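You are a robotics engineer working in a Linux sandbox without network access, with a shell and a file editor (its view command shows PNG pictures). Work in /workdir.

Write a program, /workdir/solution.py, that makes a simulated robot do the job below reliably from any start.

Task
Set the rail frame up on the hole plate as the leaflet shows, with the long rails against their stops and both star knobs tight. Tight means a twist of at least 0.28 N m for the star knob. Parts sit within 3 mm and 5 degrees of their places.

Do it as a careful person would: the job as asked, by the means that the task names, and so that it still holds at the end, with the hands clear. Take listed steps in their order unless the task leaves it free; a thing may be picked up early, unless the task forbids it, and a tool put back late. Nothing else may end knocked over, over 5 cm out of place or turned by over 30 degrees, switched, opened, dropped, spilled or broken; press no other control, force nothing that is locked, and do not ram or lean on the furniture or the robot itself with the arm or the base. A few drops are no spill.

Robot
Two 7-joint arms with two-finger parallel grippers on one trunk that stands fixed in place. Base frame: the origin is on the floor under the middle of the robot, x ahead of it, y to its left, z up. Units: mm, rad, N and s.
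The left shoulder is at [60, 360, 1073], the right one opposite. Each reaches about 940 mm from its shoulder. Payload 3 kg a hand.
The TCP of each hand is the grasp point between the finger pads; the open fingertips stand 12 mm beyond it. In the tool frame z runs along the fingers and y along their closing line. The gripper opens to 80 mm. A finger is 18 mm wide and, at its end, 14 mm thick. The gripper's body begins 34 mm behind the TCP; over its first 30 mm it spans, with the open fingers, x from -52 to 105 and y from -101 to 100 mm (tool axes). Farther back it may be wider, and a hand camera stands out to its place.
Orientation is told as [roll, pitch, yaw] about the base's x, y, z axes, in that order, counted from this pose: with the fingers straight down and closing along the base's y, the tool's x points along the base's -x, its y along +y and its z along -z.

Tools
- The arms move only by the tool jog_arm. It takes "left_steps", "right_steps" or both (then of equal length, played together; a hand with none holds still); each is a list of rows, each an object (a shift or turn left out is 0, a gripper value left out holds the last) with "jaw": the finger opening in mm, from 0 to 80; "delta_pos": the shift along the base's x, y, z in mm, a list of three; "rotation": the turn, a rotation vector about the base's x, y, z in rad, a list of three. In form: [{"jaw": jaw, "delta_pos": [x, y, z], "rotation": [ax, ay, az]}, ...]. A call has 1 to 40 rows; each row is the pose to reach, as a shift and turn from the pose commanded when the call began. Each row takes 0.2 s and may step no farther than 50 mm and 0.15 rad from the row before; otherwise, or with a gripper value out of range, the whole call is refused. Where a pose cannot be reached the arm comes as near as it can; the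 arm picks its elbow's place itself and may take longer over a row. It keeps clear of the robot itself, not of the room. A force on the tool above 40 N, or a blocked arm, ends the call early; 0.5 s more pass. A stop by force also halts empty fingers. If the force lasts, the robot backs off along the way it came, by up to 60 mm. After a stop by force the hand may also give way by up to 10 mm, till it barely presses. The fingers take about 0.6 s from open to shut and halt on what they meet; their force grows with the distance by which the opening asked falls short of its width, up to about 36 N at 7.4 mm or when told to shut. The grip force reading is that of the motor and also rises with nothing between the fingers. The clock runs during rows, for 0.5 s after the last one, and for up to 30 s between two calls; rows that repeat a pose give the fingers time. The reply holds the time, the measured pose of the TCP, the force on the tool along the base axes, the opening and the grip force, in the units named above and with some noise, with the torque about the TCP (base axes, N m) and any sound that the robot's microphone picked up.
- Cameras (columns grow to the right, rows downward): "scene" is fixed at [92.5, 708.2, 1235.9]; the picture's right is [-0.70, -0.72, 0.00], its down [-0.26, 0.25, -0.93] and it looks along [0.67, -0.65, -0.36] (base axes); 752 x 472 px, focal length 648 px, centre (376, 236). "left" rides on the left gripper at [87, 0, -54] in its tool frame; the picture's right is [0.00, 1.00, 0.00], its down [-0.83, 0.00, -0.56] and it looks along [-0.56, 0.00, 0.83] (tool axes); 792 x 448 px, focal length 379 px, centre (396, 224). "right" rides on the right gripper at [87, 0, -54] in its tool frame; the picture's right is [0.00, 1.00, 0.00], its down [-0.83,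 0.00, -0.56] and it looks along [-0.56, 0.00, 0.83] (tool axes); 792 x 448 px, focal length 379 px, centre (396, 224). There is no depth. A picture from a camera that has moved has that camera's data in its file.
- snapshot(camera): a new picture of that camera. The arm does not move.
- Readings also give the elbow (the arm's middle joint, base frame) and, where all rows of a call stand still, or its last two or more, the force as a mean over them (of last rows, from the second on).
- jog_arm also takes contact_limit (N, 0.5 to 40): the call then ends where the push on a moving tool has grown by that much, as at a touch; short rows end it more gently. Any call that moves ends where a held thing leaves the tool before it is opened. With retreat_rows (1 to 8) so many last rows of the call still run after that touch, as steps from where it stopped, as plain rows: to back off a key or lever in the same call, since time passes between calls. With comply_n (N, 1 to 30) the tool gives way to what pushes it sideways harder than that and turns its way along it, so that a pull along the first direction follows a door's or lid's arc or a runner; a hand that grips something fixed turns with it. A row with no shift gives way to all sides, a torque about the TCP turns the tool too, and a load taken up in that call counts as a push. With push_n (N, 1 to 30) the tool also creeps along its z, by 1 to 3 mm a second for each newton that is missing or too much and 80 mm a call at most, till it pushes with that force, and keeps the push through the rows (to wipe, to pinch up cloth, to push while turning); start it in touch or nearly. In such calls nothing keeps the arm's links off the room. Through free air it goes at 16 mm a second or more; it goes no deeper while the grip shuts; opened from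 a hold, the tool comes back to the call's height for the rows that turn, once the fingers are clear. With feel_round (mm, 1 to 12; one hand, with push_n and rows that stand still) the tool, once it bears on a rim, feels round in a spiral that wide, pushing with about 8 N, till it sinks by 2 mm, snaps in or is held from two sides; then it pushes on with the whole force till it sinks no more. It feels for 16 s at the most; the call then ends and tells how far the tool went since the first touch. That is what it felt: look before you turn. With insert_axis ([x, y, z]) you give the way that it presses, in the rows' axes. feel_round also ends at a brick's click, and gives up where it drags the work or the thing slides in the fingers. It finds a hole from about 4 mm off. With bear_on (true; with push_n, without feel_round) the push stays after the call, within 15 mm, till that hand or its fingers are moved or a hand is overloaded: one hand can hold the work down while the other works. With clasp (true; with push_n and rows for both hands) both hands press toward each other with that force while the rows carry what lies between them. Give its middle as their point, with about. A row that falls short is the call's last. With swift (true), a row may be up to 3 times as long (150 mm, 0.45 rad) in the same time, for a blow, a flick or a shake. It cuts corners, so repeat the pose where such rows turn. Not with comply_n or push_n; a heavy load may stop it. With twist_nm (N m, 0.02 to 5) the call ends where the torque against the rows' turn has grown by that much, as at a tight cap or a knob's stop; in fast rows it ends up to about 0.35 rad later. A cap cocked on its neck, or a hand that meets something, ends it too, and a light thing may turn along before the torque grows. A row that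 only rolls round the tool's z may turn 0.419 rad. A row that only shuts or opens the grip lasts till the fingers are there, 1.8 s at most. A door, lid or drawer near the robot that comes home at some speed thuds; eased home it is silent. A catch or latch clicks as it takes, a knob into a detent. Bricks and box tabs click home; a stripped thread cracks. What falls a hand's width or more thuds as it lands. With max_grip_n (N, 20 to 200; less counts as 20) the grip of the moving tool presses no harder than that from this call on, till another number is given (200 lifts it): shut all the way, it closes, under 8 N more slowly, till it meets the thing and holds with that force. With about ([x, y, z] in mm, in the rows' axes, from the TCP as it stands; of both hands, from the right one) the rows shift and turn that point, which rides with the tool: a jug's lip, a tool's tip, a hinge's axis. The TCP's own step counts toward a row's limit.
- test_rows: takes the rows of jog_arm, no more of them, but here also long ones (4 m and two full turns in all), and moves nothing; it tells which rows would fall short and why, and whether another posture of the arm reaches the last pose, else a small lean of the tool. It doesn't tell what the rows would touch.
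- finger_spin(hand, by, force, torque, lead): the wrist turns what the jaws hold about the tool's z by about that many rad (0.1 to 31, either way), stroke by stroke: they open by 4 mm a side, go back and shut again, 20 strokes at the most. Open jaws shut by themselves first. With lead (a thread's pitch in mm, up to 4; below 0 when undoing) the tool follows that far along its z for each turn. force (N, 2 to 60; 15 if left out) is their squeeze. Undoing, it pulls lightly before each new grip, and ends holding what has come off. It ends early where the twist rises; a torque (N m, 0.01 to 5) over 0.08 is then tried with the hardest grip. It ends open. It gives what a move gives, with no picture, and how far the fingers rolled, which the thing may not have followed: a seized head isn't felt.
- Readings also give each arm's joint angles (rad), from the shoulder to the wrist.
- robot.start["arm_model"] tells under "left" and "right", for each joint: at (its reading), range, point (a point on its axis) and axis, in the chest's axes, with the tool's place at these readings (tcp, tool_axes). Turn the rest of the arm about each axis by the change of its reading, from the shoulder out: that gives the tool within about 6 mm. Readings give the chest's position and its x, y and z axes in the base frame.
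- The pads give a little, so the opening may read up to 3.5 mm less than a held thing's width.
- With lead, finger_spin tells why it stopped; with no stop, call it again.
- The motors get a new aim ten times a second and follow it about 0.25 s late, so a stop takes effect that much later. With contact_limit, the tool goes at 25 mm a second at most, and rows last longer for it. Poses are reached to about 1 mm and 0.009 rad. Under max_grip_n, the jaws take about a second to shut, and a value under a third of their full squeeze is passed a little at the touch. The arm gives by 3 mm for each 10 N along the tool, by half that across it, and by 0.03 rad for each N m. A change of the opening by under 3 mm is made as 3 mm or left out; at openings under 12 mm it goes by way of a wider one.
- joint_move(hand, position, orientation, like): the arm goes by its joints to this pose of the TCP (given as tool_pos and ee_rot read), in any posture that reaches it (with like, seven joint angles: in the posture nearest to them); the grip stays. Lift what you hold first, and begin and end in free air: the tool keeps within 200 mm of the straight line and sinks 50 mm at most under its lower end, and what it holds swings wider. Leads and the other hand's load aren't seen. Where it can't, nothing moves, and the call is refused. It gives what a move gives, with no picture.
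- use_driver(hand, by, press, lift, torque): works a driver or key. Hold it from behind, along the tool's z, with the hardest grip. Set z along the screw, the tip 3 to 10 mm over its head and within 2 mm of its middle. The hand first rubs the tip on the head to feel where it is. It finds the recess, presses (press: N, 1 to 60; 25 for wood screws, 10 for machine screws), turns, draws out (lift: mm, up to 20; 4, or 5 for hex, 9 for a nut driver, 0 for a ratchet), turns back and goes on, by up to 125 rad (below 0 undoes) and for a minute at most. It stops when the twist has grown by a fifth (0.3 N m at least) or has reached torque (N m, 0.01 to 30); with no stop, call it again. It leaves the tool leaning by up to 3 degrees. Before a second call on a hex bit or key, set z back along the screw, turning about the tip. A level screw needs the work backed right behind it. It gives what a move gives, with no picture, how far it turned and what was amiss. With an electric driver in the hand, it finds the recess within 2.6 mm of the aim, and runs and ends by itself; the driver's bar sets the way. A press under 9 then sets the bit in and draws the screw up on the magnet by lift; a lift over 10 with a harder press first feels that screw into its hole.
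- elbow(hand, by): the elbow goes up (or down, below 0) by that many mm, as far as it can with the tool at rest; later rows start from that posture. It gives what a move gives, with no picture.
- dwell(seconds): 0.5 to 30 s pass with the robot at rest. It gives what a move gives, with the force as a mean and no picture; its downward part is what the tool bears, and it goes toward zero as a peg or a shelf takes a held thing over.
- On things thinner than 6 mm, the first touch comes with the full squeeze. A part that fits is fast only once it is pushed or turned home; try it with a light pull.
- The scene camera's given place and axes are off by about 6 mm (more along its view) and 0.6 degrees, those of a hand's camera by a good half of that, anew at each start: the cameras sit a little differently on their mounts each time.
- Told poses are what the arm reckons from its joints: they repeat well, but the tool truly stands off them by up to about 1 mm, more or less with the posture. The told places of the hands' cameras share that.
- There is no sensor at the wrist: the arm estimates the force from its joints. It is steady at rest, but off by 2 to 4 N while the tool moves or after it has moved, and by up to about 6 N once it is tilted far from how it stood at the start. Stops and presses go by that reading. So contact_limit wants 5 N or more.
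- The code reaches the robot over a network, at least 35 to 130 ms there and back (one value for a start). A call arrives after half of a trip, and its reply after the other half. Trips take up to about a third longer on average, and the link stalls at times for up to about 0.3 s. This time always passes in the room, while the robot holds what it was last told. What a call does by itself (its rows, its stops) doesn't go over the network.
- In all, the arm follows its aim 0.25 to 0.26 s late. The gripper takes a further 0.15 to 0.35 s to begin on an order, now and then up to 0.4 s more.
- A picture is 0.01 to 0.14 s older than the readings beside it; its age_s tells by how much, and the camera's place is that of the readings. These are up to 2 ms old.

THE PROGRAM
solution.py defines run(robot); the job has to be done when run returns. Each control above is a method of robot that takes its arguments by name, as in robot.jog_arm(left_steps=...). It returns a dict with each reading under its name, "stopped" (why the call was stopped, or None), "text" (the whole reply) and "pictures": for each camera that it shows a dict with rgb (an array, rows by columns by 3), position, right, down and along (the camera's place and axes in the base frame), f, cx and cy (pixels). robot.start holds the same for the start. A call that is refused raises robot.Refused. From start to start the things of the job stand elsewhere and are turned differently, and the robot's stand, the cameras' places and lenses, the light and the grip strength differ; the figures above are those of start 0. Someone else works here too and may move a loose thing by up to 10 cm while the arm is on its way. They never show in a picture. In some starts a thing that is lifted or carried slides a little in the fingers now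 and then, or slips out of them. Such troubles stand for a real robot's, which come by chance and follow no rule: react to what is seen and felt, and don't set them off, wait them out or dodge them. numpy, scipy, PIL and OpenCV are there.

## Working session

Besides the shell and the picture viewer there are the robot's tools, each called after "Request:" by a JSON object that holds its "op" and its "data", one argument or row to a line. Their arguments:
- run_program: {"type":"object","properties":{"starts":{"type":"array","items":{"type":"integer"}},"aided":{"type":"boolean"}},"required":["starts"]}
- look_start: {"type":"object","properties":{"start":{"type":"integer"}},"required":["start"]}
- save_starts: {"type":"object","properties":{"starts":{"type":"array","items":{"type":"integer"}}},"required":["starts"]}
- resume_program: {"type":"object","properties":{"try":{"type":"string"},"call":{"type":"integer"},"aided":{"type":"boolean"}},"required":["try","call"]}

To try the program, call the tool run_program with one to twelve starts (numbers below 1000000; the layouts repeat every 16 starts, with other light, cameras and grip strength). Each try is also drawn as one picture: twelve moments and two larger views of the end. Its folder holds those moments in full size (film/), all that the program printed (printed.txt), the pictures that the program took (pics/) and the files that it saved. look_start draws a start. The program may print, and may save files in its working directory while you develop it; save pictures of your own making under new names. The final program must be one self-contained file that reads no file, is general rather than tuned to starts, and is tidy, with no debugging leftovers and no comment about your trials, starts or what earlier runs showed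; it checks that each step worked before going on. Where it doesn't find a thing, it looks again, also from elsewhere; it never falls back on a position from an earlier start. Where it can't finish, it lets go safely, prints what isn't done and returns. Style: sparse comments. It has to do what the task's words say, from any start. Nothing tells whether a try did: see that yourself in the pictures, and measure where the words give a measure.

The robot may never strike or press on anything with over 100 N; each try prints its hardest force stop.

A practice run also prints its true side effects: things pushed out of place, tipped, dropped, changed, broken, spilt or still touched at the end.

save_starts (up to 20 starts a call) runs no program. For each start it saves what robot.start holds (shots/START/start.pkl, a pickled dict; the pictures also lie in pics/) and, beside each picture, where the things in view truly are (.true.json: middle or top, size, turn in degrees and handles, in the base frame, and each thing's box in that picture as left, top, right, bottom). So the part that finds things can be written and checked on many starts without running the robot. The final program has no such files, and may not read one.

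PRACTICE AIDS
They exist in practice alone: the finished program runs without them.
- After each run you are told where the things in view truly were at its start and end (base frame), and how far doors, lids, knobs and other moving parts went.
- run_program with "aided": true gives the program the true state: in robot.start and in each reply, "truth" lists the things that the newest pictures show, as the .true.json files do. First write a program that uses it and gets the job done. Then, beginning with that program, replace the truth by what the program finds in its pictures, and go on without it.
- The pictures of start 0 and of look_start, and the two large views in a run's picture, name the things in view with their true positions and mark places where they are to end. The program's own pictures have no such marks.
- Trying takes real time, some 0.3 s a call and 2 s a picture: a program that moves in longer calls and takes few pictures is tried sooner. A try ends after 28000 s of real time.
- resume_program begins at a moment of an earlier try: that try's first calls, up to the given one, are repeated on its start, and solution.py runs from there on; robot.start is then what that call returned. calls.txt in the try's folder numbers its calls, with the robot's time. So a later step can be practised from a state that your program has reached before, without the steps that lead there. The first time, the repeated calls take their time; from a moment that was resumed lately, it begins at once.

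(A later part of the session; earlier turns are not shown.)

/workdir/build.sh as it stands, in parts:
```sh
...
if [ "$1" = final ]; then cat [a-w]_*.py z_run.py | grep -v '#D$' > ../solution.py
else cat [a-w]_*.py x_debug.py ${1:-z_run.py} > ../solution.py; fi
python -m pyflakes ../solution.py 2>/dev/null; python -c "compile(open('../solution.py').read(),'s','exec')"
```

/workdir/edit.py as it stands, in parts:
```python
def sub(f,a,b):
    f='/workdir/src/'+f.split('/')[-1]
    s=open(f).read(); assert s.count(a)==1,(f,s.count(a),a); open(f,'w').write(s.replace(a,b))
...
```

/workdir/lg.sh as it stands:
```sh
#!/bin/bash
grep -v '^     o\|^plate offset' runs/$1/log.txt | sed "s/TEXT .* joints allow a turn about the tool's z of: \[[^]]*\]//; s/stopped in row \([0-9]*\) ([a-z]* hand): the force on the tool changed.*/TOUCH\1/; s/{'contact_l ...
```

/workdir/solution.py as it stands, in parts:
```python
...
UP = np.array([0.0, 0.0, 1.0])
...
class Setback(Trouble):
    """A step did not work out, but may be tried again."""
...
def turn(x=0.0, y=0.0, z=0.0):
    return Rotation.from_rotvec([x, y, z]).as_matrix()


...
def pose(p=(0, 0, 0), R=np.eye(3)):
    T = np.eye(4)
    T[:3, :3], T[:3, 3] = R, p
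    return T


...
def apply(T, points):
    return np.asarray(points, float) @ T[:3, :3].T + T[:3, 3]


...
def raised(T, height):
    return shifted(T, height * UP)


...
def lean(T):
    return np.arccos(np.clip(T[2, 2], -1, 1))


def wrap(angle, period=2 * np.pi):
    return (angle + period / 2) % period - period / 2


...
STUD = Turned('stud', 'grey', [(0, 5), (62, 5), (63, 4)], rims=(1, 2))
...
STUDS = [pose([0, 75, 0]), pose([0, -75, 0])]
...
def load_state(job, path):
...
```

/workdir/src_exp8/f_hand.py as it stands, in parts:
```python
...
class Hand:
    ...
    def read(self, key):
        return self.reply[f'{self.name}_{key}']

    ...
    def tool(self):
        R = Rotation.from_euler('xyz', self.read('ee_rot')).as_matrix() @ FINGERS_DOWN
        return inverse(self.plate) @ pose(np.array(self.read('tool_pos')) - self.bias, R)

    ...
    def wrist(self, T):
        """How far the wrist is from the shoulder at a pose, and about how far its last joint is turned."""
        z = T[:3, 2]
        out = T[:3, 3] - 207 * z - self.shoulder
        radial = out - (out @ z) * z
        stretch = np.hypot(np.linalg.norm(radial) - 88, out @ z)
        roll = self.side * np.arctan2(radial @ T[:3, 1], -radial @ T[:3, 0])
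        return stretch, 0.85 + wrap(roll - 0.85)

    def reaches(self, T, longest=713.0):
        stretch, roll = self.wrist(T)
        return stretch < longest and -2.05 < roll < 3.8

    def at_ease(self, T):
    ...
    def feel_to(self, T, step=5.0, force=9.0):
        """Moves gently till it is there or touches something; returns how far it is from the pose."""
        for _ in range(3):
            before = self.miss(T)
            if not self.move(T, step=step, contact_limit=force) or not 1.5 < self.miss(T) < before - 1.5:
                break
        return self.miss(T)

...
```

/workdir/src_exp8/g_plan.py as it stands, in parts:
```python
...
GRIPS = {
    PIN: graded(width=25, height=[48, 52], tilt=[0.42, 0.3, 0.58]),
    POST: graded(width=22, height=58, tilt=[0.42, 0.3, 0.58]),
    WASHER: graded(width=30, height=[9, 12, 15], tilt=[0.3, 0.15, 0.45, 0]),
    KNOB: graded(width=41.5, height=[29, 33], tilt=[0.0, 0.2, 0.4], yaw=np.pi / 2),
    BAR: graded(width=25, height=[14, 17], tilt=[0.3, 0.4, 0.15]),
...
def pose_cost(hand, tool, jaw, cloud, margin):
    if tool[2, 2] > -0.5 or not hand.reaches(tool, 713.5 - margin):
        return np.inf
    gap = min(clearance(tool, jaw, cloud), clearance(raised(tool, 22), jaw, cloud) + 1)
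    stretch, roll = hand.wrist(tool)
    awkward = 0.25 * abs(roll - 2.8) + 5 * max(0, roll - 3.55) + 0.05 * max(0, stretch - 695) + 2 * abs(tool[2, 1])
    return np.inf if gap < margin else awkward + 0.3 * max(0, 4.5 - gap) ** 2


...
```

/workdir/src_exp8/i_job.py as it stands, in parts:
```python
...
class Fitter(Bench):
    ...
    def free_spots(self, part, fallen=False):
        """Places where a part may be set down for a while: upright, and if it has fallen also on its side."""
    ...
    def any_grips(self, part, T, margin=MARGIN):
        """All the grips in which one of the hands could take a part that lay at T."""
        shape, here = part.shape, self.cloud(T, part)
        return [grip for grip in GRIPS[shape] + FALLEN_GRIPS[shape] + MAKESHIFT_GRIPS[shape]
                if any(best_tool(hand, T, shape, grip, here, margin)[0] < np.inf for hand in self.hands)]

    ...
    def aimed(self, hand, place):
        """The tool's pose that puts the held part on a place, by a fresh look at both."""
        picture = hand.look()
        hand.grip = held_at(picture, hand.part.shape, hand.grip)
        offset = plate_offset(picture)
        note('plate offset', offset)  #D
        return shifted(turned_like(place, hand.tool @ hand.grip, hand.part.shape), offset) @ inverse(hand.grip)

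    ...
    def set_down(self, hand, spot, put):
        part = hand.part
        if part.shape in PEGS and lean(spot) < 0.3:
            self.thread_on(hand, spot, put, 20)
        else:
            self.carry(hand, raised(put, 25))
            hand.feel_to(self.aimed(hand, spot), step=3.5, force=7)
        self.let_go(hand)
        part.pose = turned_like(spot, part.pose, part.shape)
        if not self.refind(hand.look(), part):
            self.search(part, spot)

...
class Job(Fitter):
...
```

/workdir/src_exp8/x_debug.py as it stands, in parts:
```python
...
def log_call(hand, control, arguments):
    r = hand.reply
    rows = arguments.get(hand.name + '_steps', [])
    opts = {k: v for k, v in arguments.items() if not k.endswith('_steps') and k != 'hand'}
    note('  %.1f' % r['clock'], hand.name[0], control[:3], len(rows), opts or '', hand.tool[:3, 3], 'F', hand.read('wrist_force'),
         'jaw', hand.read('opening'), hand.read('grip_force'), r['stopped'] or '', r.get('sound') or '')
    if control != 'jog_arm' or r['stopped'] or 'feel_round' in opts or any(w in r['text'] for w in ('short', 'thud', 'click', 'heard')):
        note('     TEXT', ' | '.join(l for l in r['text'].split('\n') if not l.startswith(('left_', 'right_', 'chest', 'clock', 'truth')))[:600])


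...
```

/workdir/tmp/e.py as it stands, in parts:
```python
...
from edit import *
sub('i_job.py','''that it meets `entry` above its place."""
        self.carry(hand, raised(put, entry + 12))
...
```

```bash
cd /workdir && cp solution.py /tmp/old_solution.py && python - <<'E'
from edit import *
sub('f_hand.py','''        """How far the wrist is from the shoulder at a pose, and about how far its last joint is turned."""
        z = T[:3, 2]
        out = T[:3, 3] - 207 * z - self.shoulder
        radial = out - (out @ z) * z
        stretch = np.hypot(np.linalg.norm(radial) - 88, out @ z)
        roll = self.side * np.arctan2(radial @ T[:3, 1], -radial @ T[:3, 0])
        return stretch, 0.85 + wrap(roll - 0.85)
''','''        """How far the wrist is from the shoulder at a pose, and about how far it is rolled and bent, elbow up."""
        z = T[:3, 2]
        out = T[:3, 3] - 207 * z - self.shoulder
        radial = out - (out @ z) * z
        aside = np.linalg.norm(radial) - 88
        stretch = np.hypot(aside, out @ z)
        roll = self.side * np.arctan2(radial @ T[:3, 1], -radial @ T[:3, 0])
        forearm = 0.212 + np.arccos(min(1.0, (stretch ** 2 + 393 ** 2 - 327 ** 2) / (2 * 393 * stretch)))
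        return stretch, 0.85 + wrap(roll - 0.85), np.arctan2(aside, out @ z) - forearm
''')
sub('f_hand.py','''        stretch, roll = self.wrist(T)
        return stretch < longest and -2.05 < roll < 3.8
''','''        stretch, roll, bend = self.wrist(T)
        return stretch < longest and -2.05 < roll < 3.8 and bend > -0.42
''')
sub('g_plan.py','stretch, roll = hand.wrist(tool)','stretch, roll, _ = hand.wrist(tool)')
sub('i_job.py','''            hand.feel_to(self.aimed(hand, spot), step=3.5, force=7)
''','''            if hand.feel_to(self.aimed(hand, spot), step=3.5, force=7) > 3 and not hand.reply['stopped']:
                self.felt = np.vstack([self.felt, apply(spot, part.shape.height / 2 * UP)])
                raise Setback(f'the arm does not reach down to where the {part.shape.name} is to be set')
''')
E
./build.sh && cat > t_relay.py <<'E'
import importlib.util, numpy as np, pickle, time, sys
def load(n, p):
    sp = importlib.util.spec_from_file_location(n, p); m = importlib.util.module_from_spec(sp); sp.loader.exec_module(m); return m
import os; os.makedirs('/tmp/w', exist_ok=True); os.chdir('/tmp/w')
old, new = load('old', '/tmp/old_solution.py'), load('new', '/workdir/solution.py')
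class Rb: start = {}
rng = np.random.default_rng(0)
for x in (90, 110, 130, 150, 170, 190):
    for y in (340, 400, 460):
      for rep in range(2):
        yaw = rng.random() * 6; out = []
        for m in (old, new):
            job = m.Job(Rb); m.load_state(job, '/workdir/runs/039_start252/state_17.pkl')
            a, b = [p for p in job.parts if p.shape is m.KNOB]
            a.pose = a.place = m.raised(m.STUDS[0], 50); b.pose = m.pose([x, y, m.TABLE], m.turn(z=yaw))
            place = m.raised(m.STUDS[1], m.STUD.height)
            usual = [g for g in m.GRIPS[m.KNOB] if g.square and g.tool[2, 2] < -0.999]
            suits = lambda T: job.plan(b, T, place, usual)
            t = time.process_time()
            if suits(b.pose): out.append('direct'); continue
            grips = job.any_grips(b, b.pose)
            for spot in job.free_spots(b):
                plan = job.plan(b, b.pose, spot, grips)
                if plan and suits(spot):
                    h = new.Hand(Rb, plan[0].name); h.plate = plan[0].plate
                    out.append(f'{h.name[0]} tilt {np.pi - m.lean(plan[2]):.2f} spot {spot[:2, 3]} take {np.round(h.wrist(plan[2]), 2)} put {np.round(h.wrist(plan[3]), 2)} {time.process_time() - t:.0f}s'); break
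            else: out.append('NONE %d' % len(grips))
        print(x, y, out[0], '|' , 'same' if out[0][:-3] == out[1][:-3] else out[1], flush=True)
E
python t_relay.py
```

```text
90 340 NONE 0 | same
90 340 NONE 0 | same
90 400 l tilt 0.20 spot [-182.  -10.] take [697.24   2.65   0.78] put [550.72   2.94   0.32] 0s | same
90 400 l tilt 0.20 spot [-182.  -10.] take [695.35   2.81   0.76] put [550.72   2.94   0.32] 0s | same
90 460 l tilt 0.20 spot [-182.  -10.] take [697.57   3.07   0.76] put [550.72   2.94   0.32] 0s | same
90 460 l tilt 0.20 spot [-182.  -10.] take [698.31   2.9    0.77] put [550.72   2.94   0.32] 0s | same
110 340 l tilt 0.40 spot [-182.  -10.] take [689.1    2.73   0.51] put [525.08   2.9    0.01] 0s | same
110 340 l tilt 0.40 spot [-182.  -10.] take [686.81   2.94   0.47] put [525.08   2.9    0.01] 0s | same
110 400 l tilt 0.40 spot [-182.  -10.] take [688.42   2.74   0.5 ] put [525.08   2.9    0.01] 0s | same
110 400 l tilt 0.40 spot [-182.  -10.] take [685.42   3.17   0.46] put [525.08   2.9    0.01] 0s | same
110 460 l tilt 0.40 spot [-182.  -10.] take [689.19   3.03   0.48] put [525.08   2.9    0.01] 0s | same
110 460 l tilt 0.40 spot [-182.  -10.] take [689.59   2.96   0.48] put [525.08   2.9    0.01] 0s | same
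130 340 l tilt 0.55 spot [-182.  -10.] take [703.44   0.88   0.55] put [517.26   0.75  -0.08] 0s | same
130 340 l tilt 0.55 spot [-182.  -10.] take [703.74   0.89   0.55] put [517.26   0.75  -0.08] 0s | same
130 400 l tilt 0.40 spot [-182.  -10.] take [705.17   3.03   0.56] put [525.08   2.9    0.01] 0s | same
130 400 l tilt 0.40 spot [-182.  -10.] take [705.19   3.26   0.56] put [525.08   2.9    0.01] 0s | same
130 460 l tilt 0.40 spot [-182.  -10.] take [708.61   3.24   0.59] put [525.08   2.9    0.01] 0s | same
130 460 l tilt 0.40 spot [-182.  -10.] take [710.1    2.84   0.61] put [525.08   2.9    0.01] 0s | same
150 340 NONE 0 | same
150 340 NONE 0 | same
150 400 l tilt 0.80 spot [-182.  -10.] take [695.66   2.82   0.02] put [504.24   3.27  -0.6 ] 0s | l tilt 0.80 spot [-182.  -10.] take [695.66   2.82   0.02] put [504.65   2.24  -0.41] 0s
150 400 l tilt 0.80 spot [-182.  -10.] take [695.78   3.52   0.03] put [504.24   3.27  -0.6 ] 0s | l tilt 0.80 spot [-182.  -10.] take [695.78   3.52   0.03] put [504.65   2.24  -0.41] 0s
150 460 l tilt 0.80 spot [-182.  -10.] take [698.86   3.38   0.03] put [504.24   3.27  -0.6 ] 0s | l tilt 0.80 spot [-182.  -10.] take [698.86   3.38   0.03] put [504.65   2.24  -0.41] 0s
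150 460 l tilt 0.80 spot [-182.  -10.] take [699.24   2.71   0.06] put [504.24   3.27  -0.6 ] 0s | l tilt 0.80 spot [-182.  -10.] take [699.24   2.71   0.06] put [504.65   2.24  -0.41] 0s
170 340 NONE 0 | same
170 340 NONE 0 | same
170 400 l tilt 0.80 spot [-182.  -10.] take [712.87   3.8    0.22] put [500.44   3.27  -0.6 ] 0s | l tilt 0.80 spot [-182.  -10.] take [712.87   3.8    0.22] put [501.15   2.24  -0.41] 0s
170 400 NONE 0 | same
170 460 NONE 0 | same
170 460 NONE 0 | same
190 340 NONE 0 | same
190 340 NONE 0 | same
190 400 NONE 0 | same
190 400 NONE 0 | same
190 460 NONE 0 | same
190 460 NONE 0 | same
```

```bash
cd /workdir && python - <<'E'
from edit import *
sub('x_debug.py',"r['stopped'] or '', r.get('sound') or '')","'J', hand.read('joint angles')[4:], 'b %.2f' % hand.wrist(hand.tool)[2], r['stopped'] or '', r.get('sound') or '')")
sub('x_debug.py',"('short', 'thud',","('short', 'reach', 'thud',")
E
./build.sh; cat src/z_run.py
```

```text
def run(robot):
    job = Job(robot)
    steps = job.steps()
    try:
        while steps:
            note('STEP', steps[0][0], round(max(job.right.reply['clock'], job.left.reply['clock'])))  #D
            job.persist(*steps[0][1:])
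            save_state(job, '%02d' % (len(job.steps()) - len(steps)))  #D
            steps.pop(0)
        print('The rail frame is set up, and both star knobs are tight.')
    except (Trouble, robot.Refused) as trouble:
        print(f'Stopped: {trouble}. Not done: {", ".join(step[0] for step in steps)}.')
    job.stand_down()
```

Request:
{"op": "run_program", "data": {
  "starts": [361,355,358]
}}

```text
start 361: the program ran to its end; ended at 1347 s after 522 calls; force stops 0; side effects: none; picture: runs/043_start361/film.png
truly, at the start (base frame, mm): stop pin middle [658.0, 269.0, 775.0], turned -86.0 degrees; stop pin middle [661.0, 219.0, 775.0], turned -86.0 degrees; stop pin middle [708.0, 272.0, 775.0], turned -86.0 degrees; stop pin middle [711.0, 222.0, 775.0], turned -86.0 degrees; stop pin middle [758.0, 275.0, 775.0], turned -86.0 degrees; stop pin middle [761.0, 225.0, 775.0], turned -86.0 degrees; earth post middle [811.0, 228.0, 778.0], turned -86.0 degrees; long frame rail middle [580.0, 167.0, 755.0], turned -95.0 degrees; short frame rail middle [722.0, -289.0, 755.0], turned 0.0 degrees; clamp bar middle [846.0, -400.0, 756.0], turned 4.0 degrees; thrust washer middle [712.0, -411.0, 754.0], turned -86.0 degrees; long frame rail middle [594.0, -186.0, 755.0], turned -83.0 degrees; short frame rail middle [855.0, -276.0, 755.0], turned -20.0 degrees; clamp bar middle [851.0, -455.0, 756.0], turned 4.0 degrees; thrust washer middle [716.0, -465.0, 754.0], turned -86.0 degrees; star knob middle [708.0, 406.0, 757.0], turned -114.0 degrees
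truly, at the end (base frame, mm): stop pin middle [880.0, 105.0, 777.0], turned -145.0 degrees; stop pin middle [679.0, -145.0, 777.0], turned -101.0 degrees; stop pin middle [680.0, 105.0, 777.0], turned -143.0 degrees; stop pin middle [830.0, 155.0, 777.0], turned -85.0 degrees; stop pin middle [730.0, 155.0, 777.0], turned -135.0 degrees; stop pin middle [880.0, -145.0, 777.0], turned -124.0 degrees; earth post middle [780.0, -195.0, 780.0], turned -117.0 degrees; long frame rail middle [712.0, -20.0, 783.0], turned -90.0 degrees; short frame rail middle [780.0, 54.0, 783.0], turned 0.0 degrees; clamp bar middle [780.0, 55.0, 804.0], turned 0.0 degrees; thrust washer middle [780.0, 55.0, 814.0], turned 30.0 degrees; long frame rail middle [848.0, -19.0, 783.0], turned -90.0 degrees; short frame rail middle [780.0, -95.0, 783.0], turned 0.0 degrees; clamp bar middle [780.0, -95.0, 804.0], turned 0.0 degrees; thrust washer middle [779.0, -95.0, 814.0], turned -66.0 degrees; star knob middle [780.0, 55.0, 835.0], turned 177.0 degrees
Setback: the earth post slipped out of the fingers.
Setback: the washer slipped out of the fingers.
The rail frame is set up, and both star knobs are tight.

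start 355: the program ran to its end; ended at 1306 s after 496 calls; force stops 0; side effects: none; picture: runs/043_start355/film.png
truly, at the start (base frame, mm): stop pin middle [717.0, 270.0, 775.0], turned -74.0 degrees; stop pin middle [731.0, 222.0, 775.0], turned -74.0 degrees; stop pin middle [765.0, 284.0, 775.0], turned -74.0 degrees; stop pin middle [779.0, 236.0, 775.0], turned -74.0 degrees; stop pin middle [813.0, 298.0, 775.0], turned -74.0 degrees; stop pin middle [827.0, 249.0, 775.0], turned -74.0 degrees; earth post middle [875.0, 263.0, 778.0], turned -74.0 degrees; long frame rail middle [586.0, 196.0, 755.0], turned -93.0 degrees; short frame rail middle [687.0, -298.0, 755.0], turned -19.0 degrees; clamp bar middle [846.0, -401.0, 756.0], turned 4.0 degrees; thrust washer middle [712.0, -411.0, 754.0], turned -86.0 degrees; long frame rail middle [592.0, -220.0, 755.0], turned -91.0 degrees; short frame rail middle [827.0, -315.0, 755.0], turned -9.0 degrees; clamp bar middle [850.0, -456.0, 756.0], turned 4.0 degrees; thrust washer middle [715.0, -465.0, 754.0], turned -86.0 degrees; star knob middle [705.0, 394.0, 757.0], turned -100.0 degrees
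truly, at the end (base frame, mm): stop pin middle [880.0, 105.0, 777.0], turned -64.0 degrees; stop pin middle [680.0, -145.0, 777.0], turned -96.0 degrees; stop pin middle [680.0, 105.0, 777.0], turned -55.0 degrees; stop pin middle [830.0, 155.0, 777.0], turned -82.0 degrees; stop pin middle [730.0, 155.0, 777.0], turned -56.0 degrees; stop pin middle [880.0, -145.0, 777.0], turned -124.0 degrees; earth post middle [780.0, -195.0, 780.0], turned -123.0 degrees; long frame rail middle [712.0, -20.0, 783.0], turned -90.0 degrees; short frame rail middle [780.0, 55.0, 783.0], turned 0.0 degrees; clamp bar middle [780.0, 55.0, 804.0], turned 0.0 degrees; thrust washer middle [780.0, 55.0, 814.0], turned -47.0 degrees; long frame rail middle [848.0, -19.0, 783.0], turned 90.0 degrees; short frame rail middle [780.0, -95.0, 783.0], turned 0.0 degrees; clamp bar middle [780.0, -96.0, 804.0], turned 0.0 degrees; thrust washer middle [780.0, -95.0, 814.0], turned -66.0 degrees; star knob middle [780.0, 55.0, 835.0], turned 175.0 degrees
The rail frame is set up, and both star knobs are tight.

start 358: the program ran to its end; ended at 1339 s after 539 calls; force stops 0; side effects: none; picture: runs/043_start358/film.png
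truly, at the start (base frame, mm): stop pin middle [735.0, 298.0, 775.0], turned -106.0 degrees; stop pin middle [721.0, 250.0, 775.0], turned -106.0 degrees; stop pin middle [783.0, 285.0, 775.0], turned -106.0 degrees; stop pin middle [770.0, 237.0, 775.0], turned -106.0 degrees; stop pin middle [831.0, 271.0, 775.0], turned -106.0 degrees; stop pin middle [818.0, 223.0, 775.0], turned -106.0 degrees; earth post middle [866.0, 210.0, 778.0], turned -106.0 degrees; long frame rail middle [604.0, 155.0, 755.0], turned -88.0 degrees; short frame rail middle [681.0, -282.0, 755.0], turned 23.0 degrees; clamp bar middle [832.0, -426.0, 756.0], turned -23.0 degrees; thrust washer middle [708.0, -373.0, 754.0], turned -113.0 degrees; long frame rail middle [577.0, -215.0, 755.0], turned -92.0 degrees; short frame rail middle [843.0, -297.0, 755.0], turned 3.0 degrees; clamp bar middle [811.0, -477.0, 756.0], turned -23.0 degrees; thrust washer middle [687.0, -424.0, 754.0], turned -113.0 degrees; star knob middle [611.0, 375.0, 757.0], turned -110.0 degrees
truly, at the end (base frame, mm): stop pin middle [680.0, -145.0, 777.0], turned -133.0 degrees; stop pin middle [880.0, 105.0, 777.0], turned -146.0 degrees; stop pin middle [830.0, 155.0, 777.0], turned -115.0 degrees; stop pin middle [680.0, 105.0, 777.0], turned -145.0 degrees; stop pin middle [880.0, -145.0, 777.0], turned -146.0 degrees; stop pin middle [730.0, 155.0, 777.0], turned -105.0 degrees; earth post middle [780.0, -195.0, 780.0], turned -155.0 degrees; long frame rail middle [712.0, -19.0, 783.0], turned -90.0 degrees; short frame rail middle [780.0, 56.0, 783.0], turned 0.0 degrees; clamp bar middle [781.0, -95.0, 804.0], turned 0.0 degrees; thrust washer middle [780.0, -95.0, 814.0], turned -93.0 degrees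; long frame rail middle [848.0, -19.0, 783.0], turned 90.0 degrees; short frame rail middle [779.0, -95.0, 783.0], turned 0.0 degrees; clamp bar middle [781.0, 55.0, 804.0], turned 0.0 degrees; thrust washer middle [780.0, 55.0, 814.0], turned -83.0 degrees; star knob middle [780.0, 55.0, 835.0], turned 172.0 degrees
Setback: the clamp bar does not go into its place.
The rail frame is set up, and both star knobs are tight.
```

```bash
cd /workdir; for r in 043_start361 043_start355; do echo == $r; ./lg.sh $r 200 | sed -n '/STEP right star/,$p' | head -26; done; grep -c "out of reach" runs/043_*/log.txt; grep -h "out of reach" runs/043_*/log.txt | cut -c1-220 | head -20
```

```text
== 043_start361
STEP right star knob 1045
 1047.5 l jog 2 [ -0.25 74.63 134.86] F [-0.5, -0.4, -1.3] jaw 61.5 0.0 J [-0.164, 1.171, -0.942] b 1.17 
 1053.7 l jog 28 [153.6 357.96 44.26] F [-1.9, -1.2, 1.9] jaw 52.5 0.1 J [-0.742, 0.117, -2.89] b 0.04 
refind star knob [155.72 357.24 -28.21] [ 0.27 0.11 -0.13] 0.64 True
 1055.6 l jog 4 c14 [153.23 357.01 21.55] F [-1.3, -1.0, 1.3] jaw 52.5 0.0 J [-0.742, 0.101, -2.901] b 0.03 
 1057.2 l jog 5 c9.0 [153.83 358.02 1.75] F [-1.8, -0.9, 1.5] jaw 52.5 0.0 J [-0.731, 0.113, -2.958] b 0.04 
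 1059.1 l jog 2 [153.83 357.92 1.85] F [-1.9, -0.9, 1.5] jaw 40.8 35.1 J [-0.731, 0.113, -2.958] b 0.04 
 1060.7 l jog 5 [153.83 358.22 28.55] F [-0.8, -1.2, 0.6] jaw 40.8 34.7 J [-0.744, 0.112, -2.918] b 0.04 
 1067.1 l jog 29 [-183.88 -10.06 26.95] F [-1.4, -0.9, 1.5] jaw 40.8 35.5 J [-0.089, -0.382, -2.171] b -0.38 
grip star knob [-0.6 -0.08 0.36] [-0.09 -3.97 0.68] 0.73 0.76
 1070.3 l jog 9 c7 [-183.86 -8.64 2.32] F [-1.9, -2.0, 1.2] jaw 40.8 34.8 J [-0.073, -0.421, -2.149] b -0.42 
 1071.7 l jog 2 [-183.86 -8.64 2.32] F [-1.9, -2.0, 1.7] jaw 52.8 0.1 J [-0.073, -0.421, -2.149] b -0.42 
 1073.3 l jog 5 [-184.36 -9.15 44.12] F [-1.6, -1.4, 0.9] jaw 52.8 0.1 J [-0.12, -0.382, -2.169] b -0.38 
refind star knob [-181.45 -9.44 -28.03] [ 0.55 0.56 -0.03] 0.74 True
 1082.2 l jog 40 [-271.54 338.79 222.52] F [0.3, 0.3, -1.0] jaw 52.8 0.1 J [0.911, 1.59, -0.108] b 1.14 
 1086.2 l jog 17 [-309.76 490.23 259.92] F [-0.7, -1.2, 0.4] jaw 52.8 0.1 J [1.141, 1.567, 1.122] b 0.87 
 1094.8 r jog 40 [-194.33 -58.22 147.25] F [2.2, -1.2, 1.2] jaw 52.9 0.0 J [-0.023, 0.752, -2.087] b 0.75 
 1097.5 r jog 10 [-181.9 -9.1 42.85] F [1.2, 0.1, 0.7] jaw 52.9 0.0 J [-0.084, 0.623, -2.539] b 0.62 
refind star knob [-182.08 -10.25 -27.91] [-0.63 -0.81 0.12] 0.62 True
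 1099.3 r jog 4 c14 [-181.63 -10.48 21.45] F [1.1, -1.0, 0.9] jaw 52.9 0.0 J [-0.091, 0.588, -2.534] b 0.59 
 1101.1 r jog 6 c9.0 [-181.83 -10.48 0.45] F [0.7, 0.2, 0.1] jaw 52.9 0.0 J [-0.098, 0.559, -2.522] b 0.55 
 1103.0 r jog 2 [-181.83 -10.48 0.45] F [0.7, 0.1, 0.2] jaw 40.0 34.4 J [-0.098, 0.559, -2.522] b 0.55 
 1104.7 r jog 5 [-182.33 -10.58 27.35] F [1.0, -1.5, -2.1] jaw 40.0 34.9 J [-0.098, 0.599, -2.522] b 0.59 
 1108.5 r jog 16 [ -0.03 -74.59 104.85] F [-0.6, -0.3, -1.0] jaw 40.0 35.2 J [-0.112, 1.063, -2.958] b 1.06 
grip star knob [0.09 0.28 0.03] [ 0.99 -11.77 0.85] 0.65 0.68
 1110.3 r jog 3 c14 [ -0.21 -75.34 94.06] F [0.5, -0.3, 0.5] jaw 40.0 35.6 J [-0.11, 1.025, -2.96] b 1.02 
== 043_start355
STEP right star knob 954
 956.4 l jog 2 [ 0.52 75.14 135.71] F [-0.3, 1.7, 0.7] jaw 62.4 0.1 J [-0.164, 1.182, -0.967] b 1.17 
 961.6 l jog 23 [142.97 431.97 44.21] F [-0.9, 2.8, 0.1] jaw 52.4 0.0 J [-0.892, 0.253, -1.878] b 0.13 
refind star knob [145.66 432.08 -28.1 ] [ 0.57 -1.03 0.03] 0.52 True
 963.4 l jog 4 c14 [143.41 431.79 21.61] F [-1.5, 3.6, 1.4] jaw 52.4 0.0 J [-0.885, 0.244, -1.887] b 0.13 
 965.0 l jog 5 c9.0 [144.2 430.69 2.31] F [-1.2, 3.6, 2.5] jaw 52.4 0.0 J [-0.878, 0.248, -1.885] b 0.13 
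 966.9 l jog 2 [144.3 430.59 2.41] F [-1.1, 3.3, 2.5] jaw 40.8 38.4 J [-0.878, 0.248, -1.885] b 0.13 
 968.4 l jog 5 [143.7 430.59 28.51] F [-0.4, 1.6, 0.5] jaw 40.8 37.9 J [-0.885, 0.248, -1.888] b 0.13 
 975.2 l jog 31 [-184.38 -9.58 27.41] F [-1.6, 1.3, 3.1] jaw 40.8 37.9 J [-0.81, -0.476, -1.265] b -0.38 
grip star knob [-0.71 0.13 1.05] [ -0.13 -30.31 3.79] 0.73 0.77
 978.3 l jog 9 c7 [-183.46 -9.43 3.27] F [-2.0, 1.5, 6.6] jaw 40.8 37.7 J [-0.688, -0.517, -1.265] b -0.43 
 979.6 l jog 2 [-183.97 -10.03 1.37] F [-3.2, 3.0, 2.5] jaw 52.9 0.1 J [-0.682, -0.517, -1.264] b -0.43 
 981.2 l jog 5 [-183.87 -10.03 43.37] F [-3.0, 1.7, 2.3] jaw 52.9 0.1 J [-0.778, -0.489, -1.278] b -0.40 
refind star knob [-180.16 -10.13 -27.64] [ 1.84 -0.13 0.36] 0.65 True
 990.8 l jog 40 [-271.08 337.64 221.83] F [2.0, 0.6, 0.6] jaw 52.9 0.1 J [0.063, 1.154, 0.567] b 1.15 
 995.5 l jog 17 [-309.36 490. 260.23] F [-0.2, -0.4, 3.1] jaw 52.9 0.1 J [-0.131, 0.887, 2.065] b 0.88 
 1004.1 r jog 40 [-193.06 -58.59 146.58] F [-2.5, -0.4, -0.8] jaw 52.9 0.0 J [-0.077, 0.757, -2.049] b 0.76 
 1006.6 r jog 10 [-180.08 -9.91 42.88] F [-1.4, 0.3, -0.4] jaw 52.9 0.0 J [-0.175, 0.637, -2.487] b 0.63 
refind star knob [-181.32 -10.48 -27.66] [-1.16 -0.35 -0.03] 0.07 False
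 1008.4 r jog 5 [-180.13 -9.94 135.31] F [-3.2, 0.0, 0.1] jaw 52.9 0.0 J [-0.14, 0.799, -2.51] b 0.79 
 1010.3 r jog 7 [-209.93 -9.79 189.91] F [-1.5, -0.2, -1.5] jaw 79.9 0.2 J [-0.784, 0.368, -1.885] b 0.25 
 1019.8 r jog 40 [-293.45 -413.86 248.66] F [-1.3, 1.4, -0.8] jaw 79.9 0.1 J [0.059, 0.963, 1.152] b 0.96 
 1022.1 r jog 9 [-310.17 -490.63 260.26] F [-1.7, 0.1, 0.1] jaw 79.9 0.1 J [-0.007, 0.887, 1.883] b 0.89 
 1030.7 l jog 40 [-243.17 93.92 154.83] F [2.1, 3.3, 1.9] jaw 79.7 0.0 J [-0.531, 0.745, -1.239] b 0.66 
 1033.1 l jog 9 [-230.37 19.47 135.53] F [-4.1, 1.8, 2.1] jaw 79.7 0.1 J [-0.777, 0.278, -1.765] b 0.17 
 1034.7 l jog 5 [-229.69 138.25 134.48] F [-2.7, 3.1, 2.5] jaw 79.7 0.1 J [-0.99, 0.122, -1.756] b 0.00 
runs/043_start355/log.txt:0
runs/043_start358/log.txt:0
runs/043_start361/log.txt:0
```

```bash
cd /workdir && ./lg.sh 043_start358 190 | sed -n '/STEP far long/,/STEP near long/p' | head -50;  ./lg.sh 043_start358 190 | sed -n '/STEP left clamp/,/STEP left washer/p' | head -90
```

```text
STEP far long rail 429
 431.1 r jog 3 [-12.03 -74.58 134.08] F [0.1, 0.9, 0.9] jaw 50.5 0.0 J [-0.794, 0.84, -2.344] b 0.68 
 435.4 r jog 19 [-203. -195. 44.88] F [1.2, 2.4, 1.5] jaw 50.5 0.0 J [-0.791, 0.939, -0.583] b 0.73 
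refind long rail [-203.38 -194.15 -27.95] [-0.79 0.03 -0.08] 0.7 True
 437.2 r jog 4 c14 [-203.34 -193.8 23.5 ] F [1.2, 1.5, 3.7] jaw 50.5 0.0 J [-0.819, 0.915, -0.553] b 0.69 
 438.9 r jog 6 c9.0 [-203.34 -194.2 3.1 ] F [1.7, 1.4, 3.9] jaw 50.5 0.1 J [-0.841, 0.887, -0.527] b 0.66 
 440.8 r jog 2 [-203.74 -193.8 3. ] F [1.8, 1.5, 3.7] jaw 39.7 37.4 J [-0.841, 0.887, -0.527] b 0.66 
 442.4 r jog 5 [-203.14 -194.7 29.4 ] F [-0.1, 1.7, -1.7] jaw 39.7 37.1 J [-0.803, 0.916, -0.564] b 0.70 
 449.5 r jog 32 [ 64.99 -153.02 81.1 ] F [2.2, 0.0, -3.1] jaw 39.7 37.3 J [0.37, 1.033, 1.587] b 1.01 
grip long rail [ 0. 0.12 -0.3 ] [ 0.05 -4.35 0.26] 0.87 0.9
 451.0 r jog 2 c14 [ 64.73 -153.64 73.69] F [1.6, 0.0, -2.6] jaw 39.7 36.4 J [0.375, 1.021, 1.574] b 0.99 
 453.0 r jog 7 c9.0 [ 64.53 -153.64 63.19] F [0.8, 1.2, -2.3] jaw 39.7 36.8 J [0.379, 1.005, 1.574] b 0.97 
 455.7 r jog 11 c9.0 [ 65.03 -154.24 31.29] F [1.0, 0.4, -2.3] jaw 39.7 37.8 J [0.379, 0.991, 1.553] b 0.96 
 456.9 r jog 2 [ 65.03 -154.24 31.29] F [1.0, 0.2, -0.2] jaw 50.8 0.1 J [0.379, 0.991, 1.553] b 0.96 
 458.4 r jog 5 [ 64.83 -153.84 73.59] F [1.9, 0.7, -1.5] jaw 50.8 0.0 J [0.38, 1.021, 1.571] b 0.99 
sits long rail [0.47 0.02 1.5 ] 2 0.89
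 459.8 r jog 3 [ 64.63 -153.92 135.14] F [0.6, 1.1, -0.8] jaw 50.8 0.1 J [0.377, 1.087, 1.604] b 1.05 
 461.9 r jog 8 [ 55.47 -305.29 69.54] F [1.0, -0.1, 1.8] jaw 50.8 0.0 J [0.37, 1.052, 1.382] b 1.02 
refind long rail [ 65.46 -152.93 0.13] [0.4 0.71 0.13] 0.89 True
 463.6 r jog 4 c14 [ 55.9 -303.92 48.41] F [1.4, -0.4, 1.0] jaw 50.8 0.1 J [0.37, 1.033, 1.375] b 1.00 
 465.4 r jog 6 c9.0 [ 55.6 -303.12 28.41] F [1.4, 1.2, 1.0] jaw 50.8 0.0 J [0.372, 1.016, 1.365] b 0.98 
 466.8 r jog 2 [ 55.8 -303.22 28.31] F [1.1, 1.3, 2.9] jaw 39.7 37.9 J [0.374, 1.012, 1.361] b 0.98 
 470.1 r jog 14 c9.0 [ 65.79 -241.65 29.31] F [-0.3, -0.4, 0.3] jaw 40.0 37.2 J [0.339, 1.126, 1.445] b 1.10 
 472.3 r jog 8 c9.0 [ 67.59 -208.15 29.01] F [-0.9, -1.9, 4.1] jaw 40.0 37.1 J [0.332, 1.127, 1.482] b 1.10 
 473.5 r jog 12 c9.0 [ 67.51 -201.15 28.91] F [1.6, 1.5, 0.4] jaw 40.0 36.4 J [0.332, 1.119, 1.485] b 1.10 TOUCH3
 476.4 r jog 10 c9.0 [ 68.15 -157.55 29.11] F [-0.7, -1.8, 0.8] jaw 40.0 36.7 J [0.319, 1.175, 1.557] b 1.15 TOUCH10
 478.6 r jog 12 c8 [ 68.46 -151.56 29.01] F [-0.3, 0.3, 2.1] jaw 40.0 37.3 J [0.314, 1.196, 1.569] b 1.17 TOUCH8
 480.0 r jog 2 [ 68.06 -152.65 29.21] F [1.8, 0.0, 0.1] jaw 51.0 0.0 J [0.318, 1.187, 1.566] b 1.16 
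 481.5 r jog 5 [ 68.06 -152.85 70.61] F [1.9, 1.0, -3.4] jaw 51.0 0.1 J [0.328, 1.175, 1.567] b 1.15 
end at [67.25 -0.93 1.02]
STATE 10 482.6
STEP near long rail 482
STEP left clamp bar 589
 594.2 r jog 18 [ 30.69 -456.92 41.5 ] F [1.9, 2.1, 2.1] jaw 36.5 0.0 J [-0.576, 0.515, -2.517] b 0.44 
refind clamp bar [ 29.86 -457.3 -18.25] [-0.8 -0.44 -0.17] 0.96 True
 596.0 r jog 4 c14 [ 29.98 -457.23 18.29] F [1.0, 0.9, 1.8] jaw 36.5 0.0 J [-0.583, 0.499, -2.513] b 0.43 
 597.6 r jog 5 c9.0 [ 29.68 -456.73 -1.71] F [1.2, 0.3, 1.9] jaw 36.5 0.1 J [-0.597, 0.478, -2.498] b 0.40 
 598.9 r jog 2 [ 29.78 -457.13 -0.41] F [2.1, 0.7, 1.8] jaw 24.9 37.2 J [-0.597, 0.478, -2.498] b 0.41 
 600.5 r jog 5 [ 29.68 -456.83 25.79] F [2.0, 0.7, -3.3] jaw 24.9 37.1 J [-0.586, 0.506, -2.508] b 0.43 
 607.3 r jog 31 [-0.3 74.47 91.79] F [2.1, 0.1, -3.1] jaw 24.9 36.6 J [-0.642, 0.892, -2.316] b 0.81 
grip clamp bar [-0.14 -0.02 -0.09] [-0.18 -1.1 0.83] 0.88 0.91
 608.8 r jog 2 c14 [ 0.3 75.12 85.33] F [2.9, 0.6, -2.5] jaw 24.9 37.1 J [-0.644, 0.885, -2.323] b 0.80 
 610.8 r jog 7 c9.0 [ 0.3 75.32 75.13] F [1.9, 0.4, -1.0] jaw 24.9 37.4 J [-0.649, 0.883, -2.311] b 0.80 
 612.5 r jog 9 c9.0 [-0. 75.52 65.63] F [1.0, 0.7, -0.5] jaw 24.9 37.0 J [-0.651, 0.873, -2.309] b 0.79 TOUCH6
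 613.7 r jog 7 c9.0 [ 0.1 75.12 64.23] F [0.9, 2.2, -1.5] jaw 24.9 36.8 J [-0.651, 0.869, -2.316] b 0.79 TOUCH3
 615.3 r jog 5 [-0.3 75.12 93.73] F [1.1, 1.2, -2.3] jaw 24.9 36.2 J [-0.642, 0.897, -2.313] b 0.81 
grip clamp bar [-0.01 -0.01 -0.03] [-0.11 0.14 -0.2 ] 0.88 0.91
 616.9 r jog 2 c14 [-0.05 75.06 85.21] F [0.7, -0.4, -1.1] jaw 24.9 37.2 J [-0.637, 0.883, -2.325] b 0.80 
 617.9 r jog 2 c14 [ 0.25 75.06 84.91] F [0.9, -0.6, -2.0] jaw 24.9 36.9 J [-0.644, 0.888, -2.311] b 0.81 
 619.6 r jog 6 c9.0 [-0.65 75.46 74.61] F [0.5, 1.8, -1.8] jaw 24.9 36.6 J [-0.648, 0.874, -2.316] b 0.79 
 621.4 r jog 9 c9.0 [-0.15 75.46 65.41] F [0.8, 1.5, -1.3] jaw 24.9 37.7 J [-0.648, 0.867, -2.314] b 0.79 TOUCH6
 622.6 r jog 6 c9.0 [-0.25 75.46 65.41] F [0.4, 1.7, -1.6] jaw 24.9 36.9 J [-0.646, 0.867, -2.314] b 0.78 TOUCH3
 624.2 r jog 5 [-0.15 74.36 92.81] F [1.3, 0.7, -4.0] jaw 24.9 36.9 J [-0.63, 0.904, -2.318] b 0.82 
grip clamp bar [-0.01 0.01 0.08] [ 0.03 -0.72 0.14] 0.87 0.9
 625.8 r jog 2 c14 [-1.18 75.2 85.01] F [1.4, 1.4, -2.1] jaw 24.9 37.0 J [-0.641, 0.867, -2.313] b 0.79 
 627.7 r jog 7 c9.0 [-1.48 74.7 75.11] F [3.4, 1.3, 0.2] jaw 24.9 37.6 J [-0.646, 0.866, -2.309] b 0.79 
 629.5 r jog 9 c9.0 [-1.18 75.3 65.61] F [2.3, 0.6, -2.3] jaw 24.9 37.4 J [-0.644, 0.862, -2.311] b 0.78 TOUCH6
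 630.7 r jog 7 c9.0 [-1.28 74.9 65.61] F [6.1, 1.4, -3.3] jaw 24.9 37.3 J [-0.646, 0.857, -2.309] b 0.78 TOUCH4
 632.3 r jog 5 [-1.28 75. 92.21] F [-0.3, 1.0, -3.3] jaw 24.9 37.0 J [-0.635, 0.89, -2.318] b 0.81 
grip clamp bar [-0.07 -0.01 0.01] [-0.16 -0.42 -0.14] 0.88 0.91
 633.9 r jog 2 c14 [ 0.58 74.7 84.88] F [0.8, 0.6, -2.6] jaw 24.9 37.2 J [-0.635, 0.885, -2.321] b 0.81 
 636.0 r jog 7 c9.0 [ 0.38 75.31 78.98] F [-1.9, 1.6, -1.6] jaw 24.9 36.8 J [-0.632, 0.89, -2.32] b 0.81 TOUCH7
 637.3 r jog 4 c9.0 [ 0.48 75.4 75.88] F [-4.5, 1.6, 0.4] jaw 24.9 36.7 J [-0.632, 0.888, -2.321] b 0.81 
 639.1 r jog 10 c9.0 [ 0.18 75.21 65.78] F [2.3, -0.1, -1.0] jaw 24.9 37.1 J [-0.639, 0.853, -2.318] b 0.77 TOUCH6
 640.3 r jog 7 c9.0 [ 0.18 75.21 65.78] F [2.9, 0.4, -1.2] jaw 24.9 36.9 J [-0.639, 0.853, -2.318] b 0.77 TOUCH3
 641.9 r jog 5 [ 0.38 74.41 92.38] F [2.1, 0.9, -4.2] jaw 24.9 37.0 J [-0.63, 0.895, -2.318] b 0.82 
grip clamp bar [ 0.05 0.01 -0.02] [ 0.04 -0.23 0.22] 0.89 0.92
 643.5 r jog 2 c14 [-2.69 75.51 85.49] F [3.0, 0.5, -0.6] jaw 24.9 37.2 J [-0.635, 0.878, -2.306] b 0.80 
 645.5 r jog 7 c9.0 [-2.7 75.31 80.49] F [0.7, 1.4, 0.8] jaw 24.9 36.7 J [-0.635, 0.864, -2.313] b 0.78 TOUCH7
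 647.1 r jog 4 c9.0 [-2.49 75.41 80.49] F [0.8, 1.6, 0.7] jaw 24.9 37.1 J [-0.637, 0.859, -2.309] b 0.78 TOUCH4
 648.2 r jog 3 [ 0.01 75.6 92.39] F [1.8, 0.4, -3.7] jaw 24.9 37.1 J [-0.63, 0.88, -2.32] b 0.80 
grip clamp bar [ 0. -0.01 -0.01] [-0. 0.4 -0.27] 0.81 0.84
 649.8 r jog 2 c14 [ 2.91 74.47 84.91] F [0.7, 1.3, -1.6] jaw 24.9 36.7 J [-0.623, 0.904, -2.328] b 0.83 
 650.8 r jog 2 c14 [ 2.41 74.88 85.71] F [0.0, 0.1, -0.9] jaw 24.9 36.6 J [-0.623, 0.89, -2.334] b 0.81 
 652.8 r jog 7 c9.0 [ 2.51 75.48 80.51] F [1.4, 0.5, 0.2] jaw 24.9 37.0 J [-0.628, 0.88, -2.328] b 0.80 TOUCH7
 654.2 r jog 4 c9.0 [ 2.51 75.58 80.51] F [1.5, 0.4, 0.3] jaw 24.9 36.8 J [-0.628, 0.88, -2.328] b 0.80 TOUCH4
 655.4 r jog 3 [-0.09 74.88 93.21] F [0.7, 1.6, -4.2] jaw 24.9 37.1 J [-0.628, 0.88, -2.321] b 0.80 
SETBACK the clamp bar does not go into its place
 664.0 r jog 40 [-179.59 -186.47 35.41] F [1.9, 2.7, -2.8] jaw 24.9 37.1 J [0.695, 0.532, 1.162] b 0.41 
 665.3 r jog 4 [-182.2 -190.26 14.51] F [0.0, 0.0, -3.4] jaw 24.9 36.9 J [0.752, 0.476, 1.164] b 0.35 
grip clamp bar [0.07 0. 0.02] [ 0.19 2.58 -0.6 ] 0.89 0.92
 668.3 r jog 9 c7 [-181.72 -189.6 -9.7 ] F [1.9, 0.4, -2.1] jaw 24.9 37.5 J [0.784, 0.442, 1.127] b 0.31 
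 669.7 r jog 2 [-181.72 -189.5 -9.7 ] F [1.2, -0.2, -0.2] jaw 36.0 0.0 J [0.784, 0.442, 1.127] b 0.31 
 671.2 r jog 5 [-181.72 -189.9 31.6 ] F [2.0, 0.9, -1.5] jaw 36.0 0.0 J [0.724, 0.501, 1.192] b 0.38 
refind clamp bar [-181.74 -188.95 -28.13] [ 0.26 1.05 -0.13] 0.95 True
 672.3 r jog 2 [-181.43 -188.73 31.31] F [1.8, 0.7, -1.5] jaw 36.0 0.1 J [0.724, 0.501, 1.194] b 0.38 
refind clamp bar [-181.74 -188.86 -28.11] [0. 0.09 0.02] 0.96 True
 674.1 r jog 4 c14 [-181.84 -189.39 8.91] F [1.0, 1.2, 1.7] jaw 36.0 0.0 J [0.764, 0.478, 1.148] b 0.35 
 675.1 r jog 2 c14 [-181.54 -188.39 8.81] F [1.0, 0.8, 0.8] jaw 36.0 0.0 J [0.757, 0.466, 1.159] b 0.34 
 676.6 r jog 5 c9.0 [-181.74 -188.79 -10.89] F [0.6, 1.5, 0.7] jaw 36.0 0.0 J [0.784, 0.438, 1.127] b 0.31 
 678.0 r jog 2 [-181.84 -188.89 -10.99] F [0.6, 0.8, 0.4] jaw 24.9 37.0 J [0.796, 0.438, 1.114] b 0.30 
 679.6 r jog 5 [-182.15 -189.99 15.91] F [0.0, 0.3, -5.0] jaw 24.9 36.6 J [0.759, 0.475, 1.154] b 0.34 
 688.3 r jog 40 [-2.54 72.47 97.81] F [0.6, -0.3, -3.2] jaw 24.9 36.8 J [-0.635, 0.908, -2.257] b 0.83 
 689.7 r jog 4 [ 0.17 75.36 91.31] F [1.0, 0.6, -2.0] jaw 24.9 37.3 J [-0.637, 0.894, -2.325] b 0.81 
grip clamp bar [ 0.04 -0.07 -0.16] [-0.24 -4.59 0.94] 0.81 0.84
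 691.4 r jog 2 c14 [ 0.18 75.24 84.84] F [1.9, 0.1, -0.1] jaw 24.9 36.9 J [-0.646, 0.876, -2.316] b 0.79 
 693.3 r jog 7 c9.0 [ 0.28 74.64 74.04] F [1.6, 1.8, -2.2] jaw 24.9 36.8 J [-0.649, 0.867, -2.306] b 0.79 
 695.7 r jog 9 c9.0 [ 0.38 74.74 47.74] F [0.6, 0.7, -1.4] jaw 24.9 37.1 J [-0.653, 0.853, -2.313] b 0.77 
 697.0 r jog 2 [ 0.38 74.74 47.94] F [1.7, 1.1, 1.6] jaw 36.0 0.0 J [-0.653, 0.853, -2.313] b 0.77 
 698.6 r jog 5 [ 0.08 75.14 89.84] F [1.8, 1.2, 0.6] jaw 36.0 0.0 J [-0.639, 0.894, -2.32] b 0.81 
sits clamp bar [ 0.37 -0.05 -0.73] 2 0.81
STATE 13 699.8
STEP right clamp bar 699
 701.0 r jog 3 [ -0.21 74.74 134.9 ] F [1.7, 1.5, 0.9] jaw 36.0 0.1 J [-0.621, 0.948, -2.337] b 0.87 
 705.4 r jog 19 [ 52.82 -406.12 40.5 ] F [1.5, 1.1, 2.1] jaw 36.0 0.1 J [-0.55, 0.572, -2.477] b 0.51 
refind clamp bar [ 51.48 -406.99 -18.3 ] [-0.89 -0.64 -0.18] 0.95 True
 707.1 r jog 4 c14 [ 51.14 -406.69 18.85] F [1.5, 0.2, 2.8] jaw 36.0 0.1 J [-0.565, 0.55, -2.463] b 0.48 
 708.9 r jog 6 c9.0 [ 51.34 -406.89 -1.65] F [1.1, 0.3, 2.1] jaw 36.0 0.0 J [-0.572, 0.518, -2.447] b 0.45 
 710.2 r jog 2 [ 51.44 -406.89 -1.55] F [0.1, 0.4, 2.3] jaw 24.9 36.5 J [-0.572, 0.518, -2.447] b 0.45 
 711.8 r jog 5 [ 51.54 -407.59 25.45] F [2.1, 0.3, -2.8] jaw 24.9 36.6 J [-0.564, 0.546, -2.457] b 0.48 
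 716.7 r jog 22 [ -0.14 -75.13 92.25] F [0.0, 0.3, -2.4] jaw 24.9 36.8 J [-0.648, 0.651, -2.393] b 0.55 
grip clamp bar [-0.03 -0.11 -0.08] [-0.22 -2.1 2.56] 0.88 0.91
 718.4 r jog 2 c14 [ 0.33 -75.11 83.64] F [0.4, 0.4, -1.0] jaw 24.9 37.3 J [-0.663, 0.641, -2.379] b 0.54 
 719.4 r jog 2 c14 [ -0.36 -74.71 84.14] F [0.7, -0.3, -1.8] jaw 24.9 37.0 J [-0.651, 0.642, -2.379] b 0.55 
 720.4 r jog 2 c14 [ 0.03 -75.11 83.84] F [0.8, -0.1, -1.3] jaw 24.9 37.5 J [-0.661, 0.644, -2.37] b 0.54 
 722.3 r jog 7 c9.0 [ 0.33 -75.41 73.94] F [-0.5, 0.5, -1.4] jaw 24.9 36.9 J [-0.665, 0.621, -2.377] b 0.52 
 724.7 r jog 9 c9.0 [ 0.13 -75.01 46.94] F [-0.8, 0.9, -1.1] jaw 24.9 37.3 J [-0.684, 0.592, -2.351] b 0.49 
 725.8 r jog 2 [ 0.23 -75.01 47.04] F [1.1, 0.8, 1.3] jaw 36.0 0.1 J [-0.684, 0.592, -2.353] b 0.49 
 727.4 r jog 5 [ 0.23 -75.41 88.64] F [0.6, 0.2, -0.3] jaw 36.0 0.0 J [-0.656, 0.642, -2.375] b 0.55 
sits clamp bar [ 0.47 0.1 -0.67] -5 0.83
STATE 14 728.6
STEP left washer 727
```

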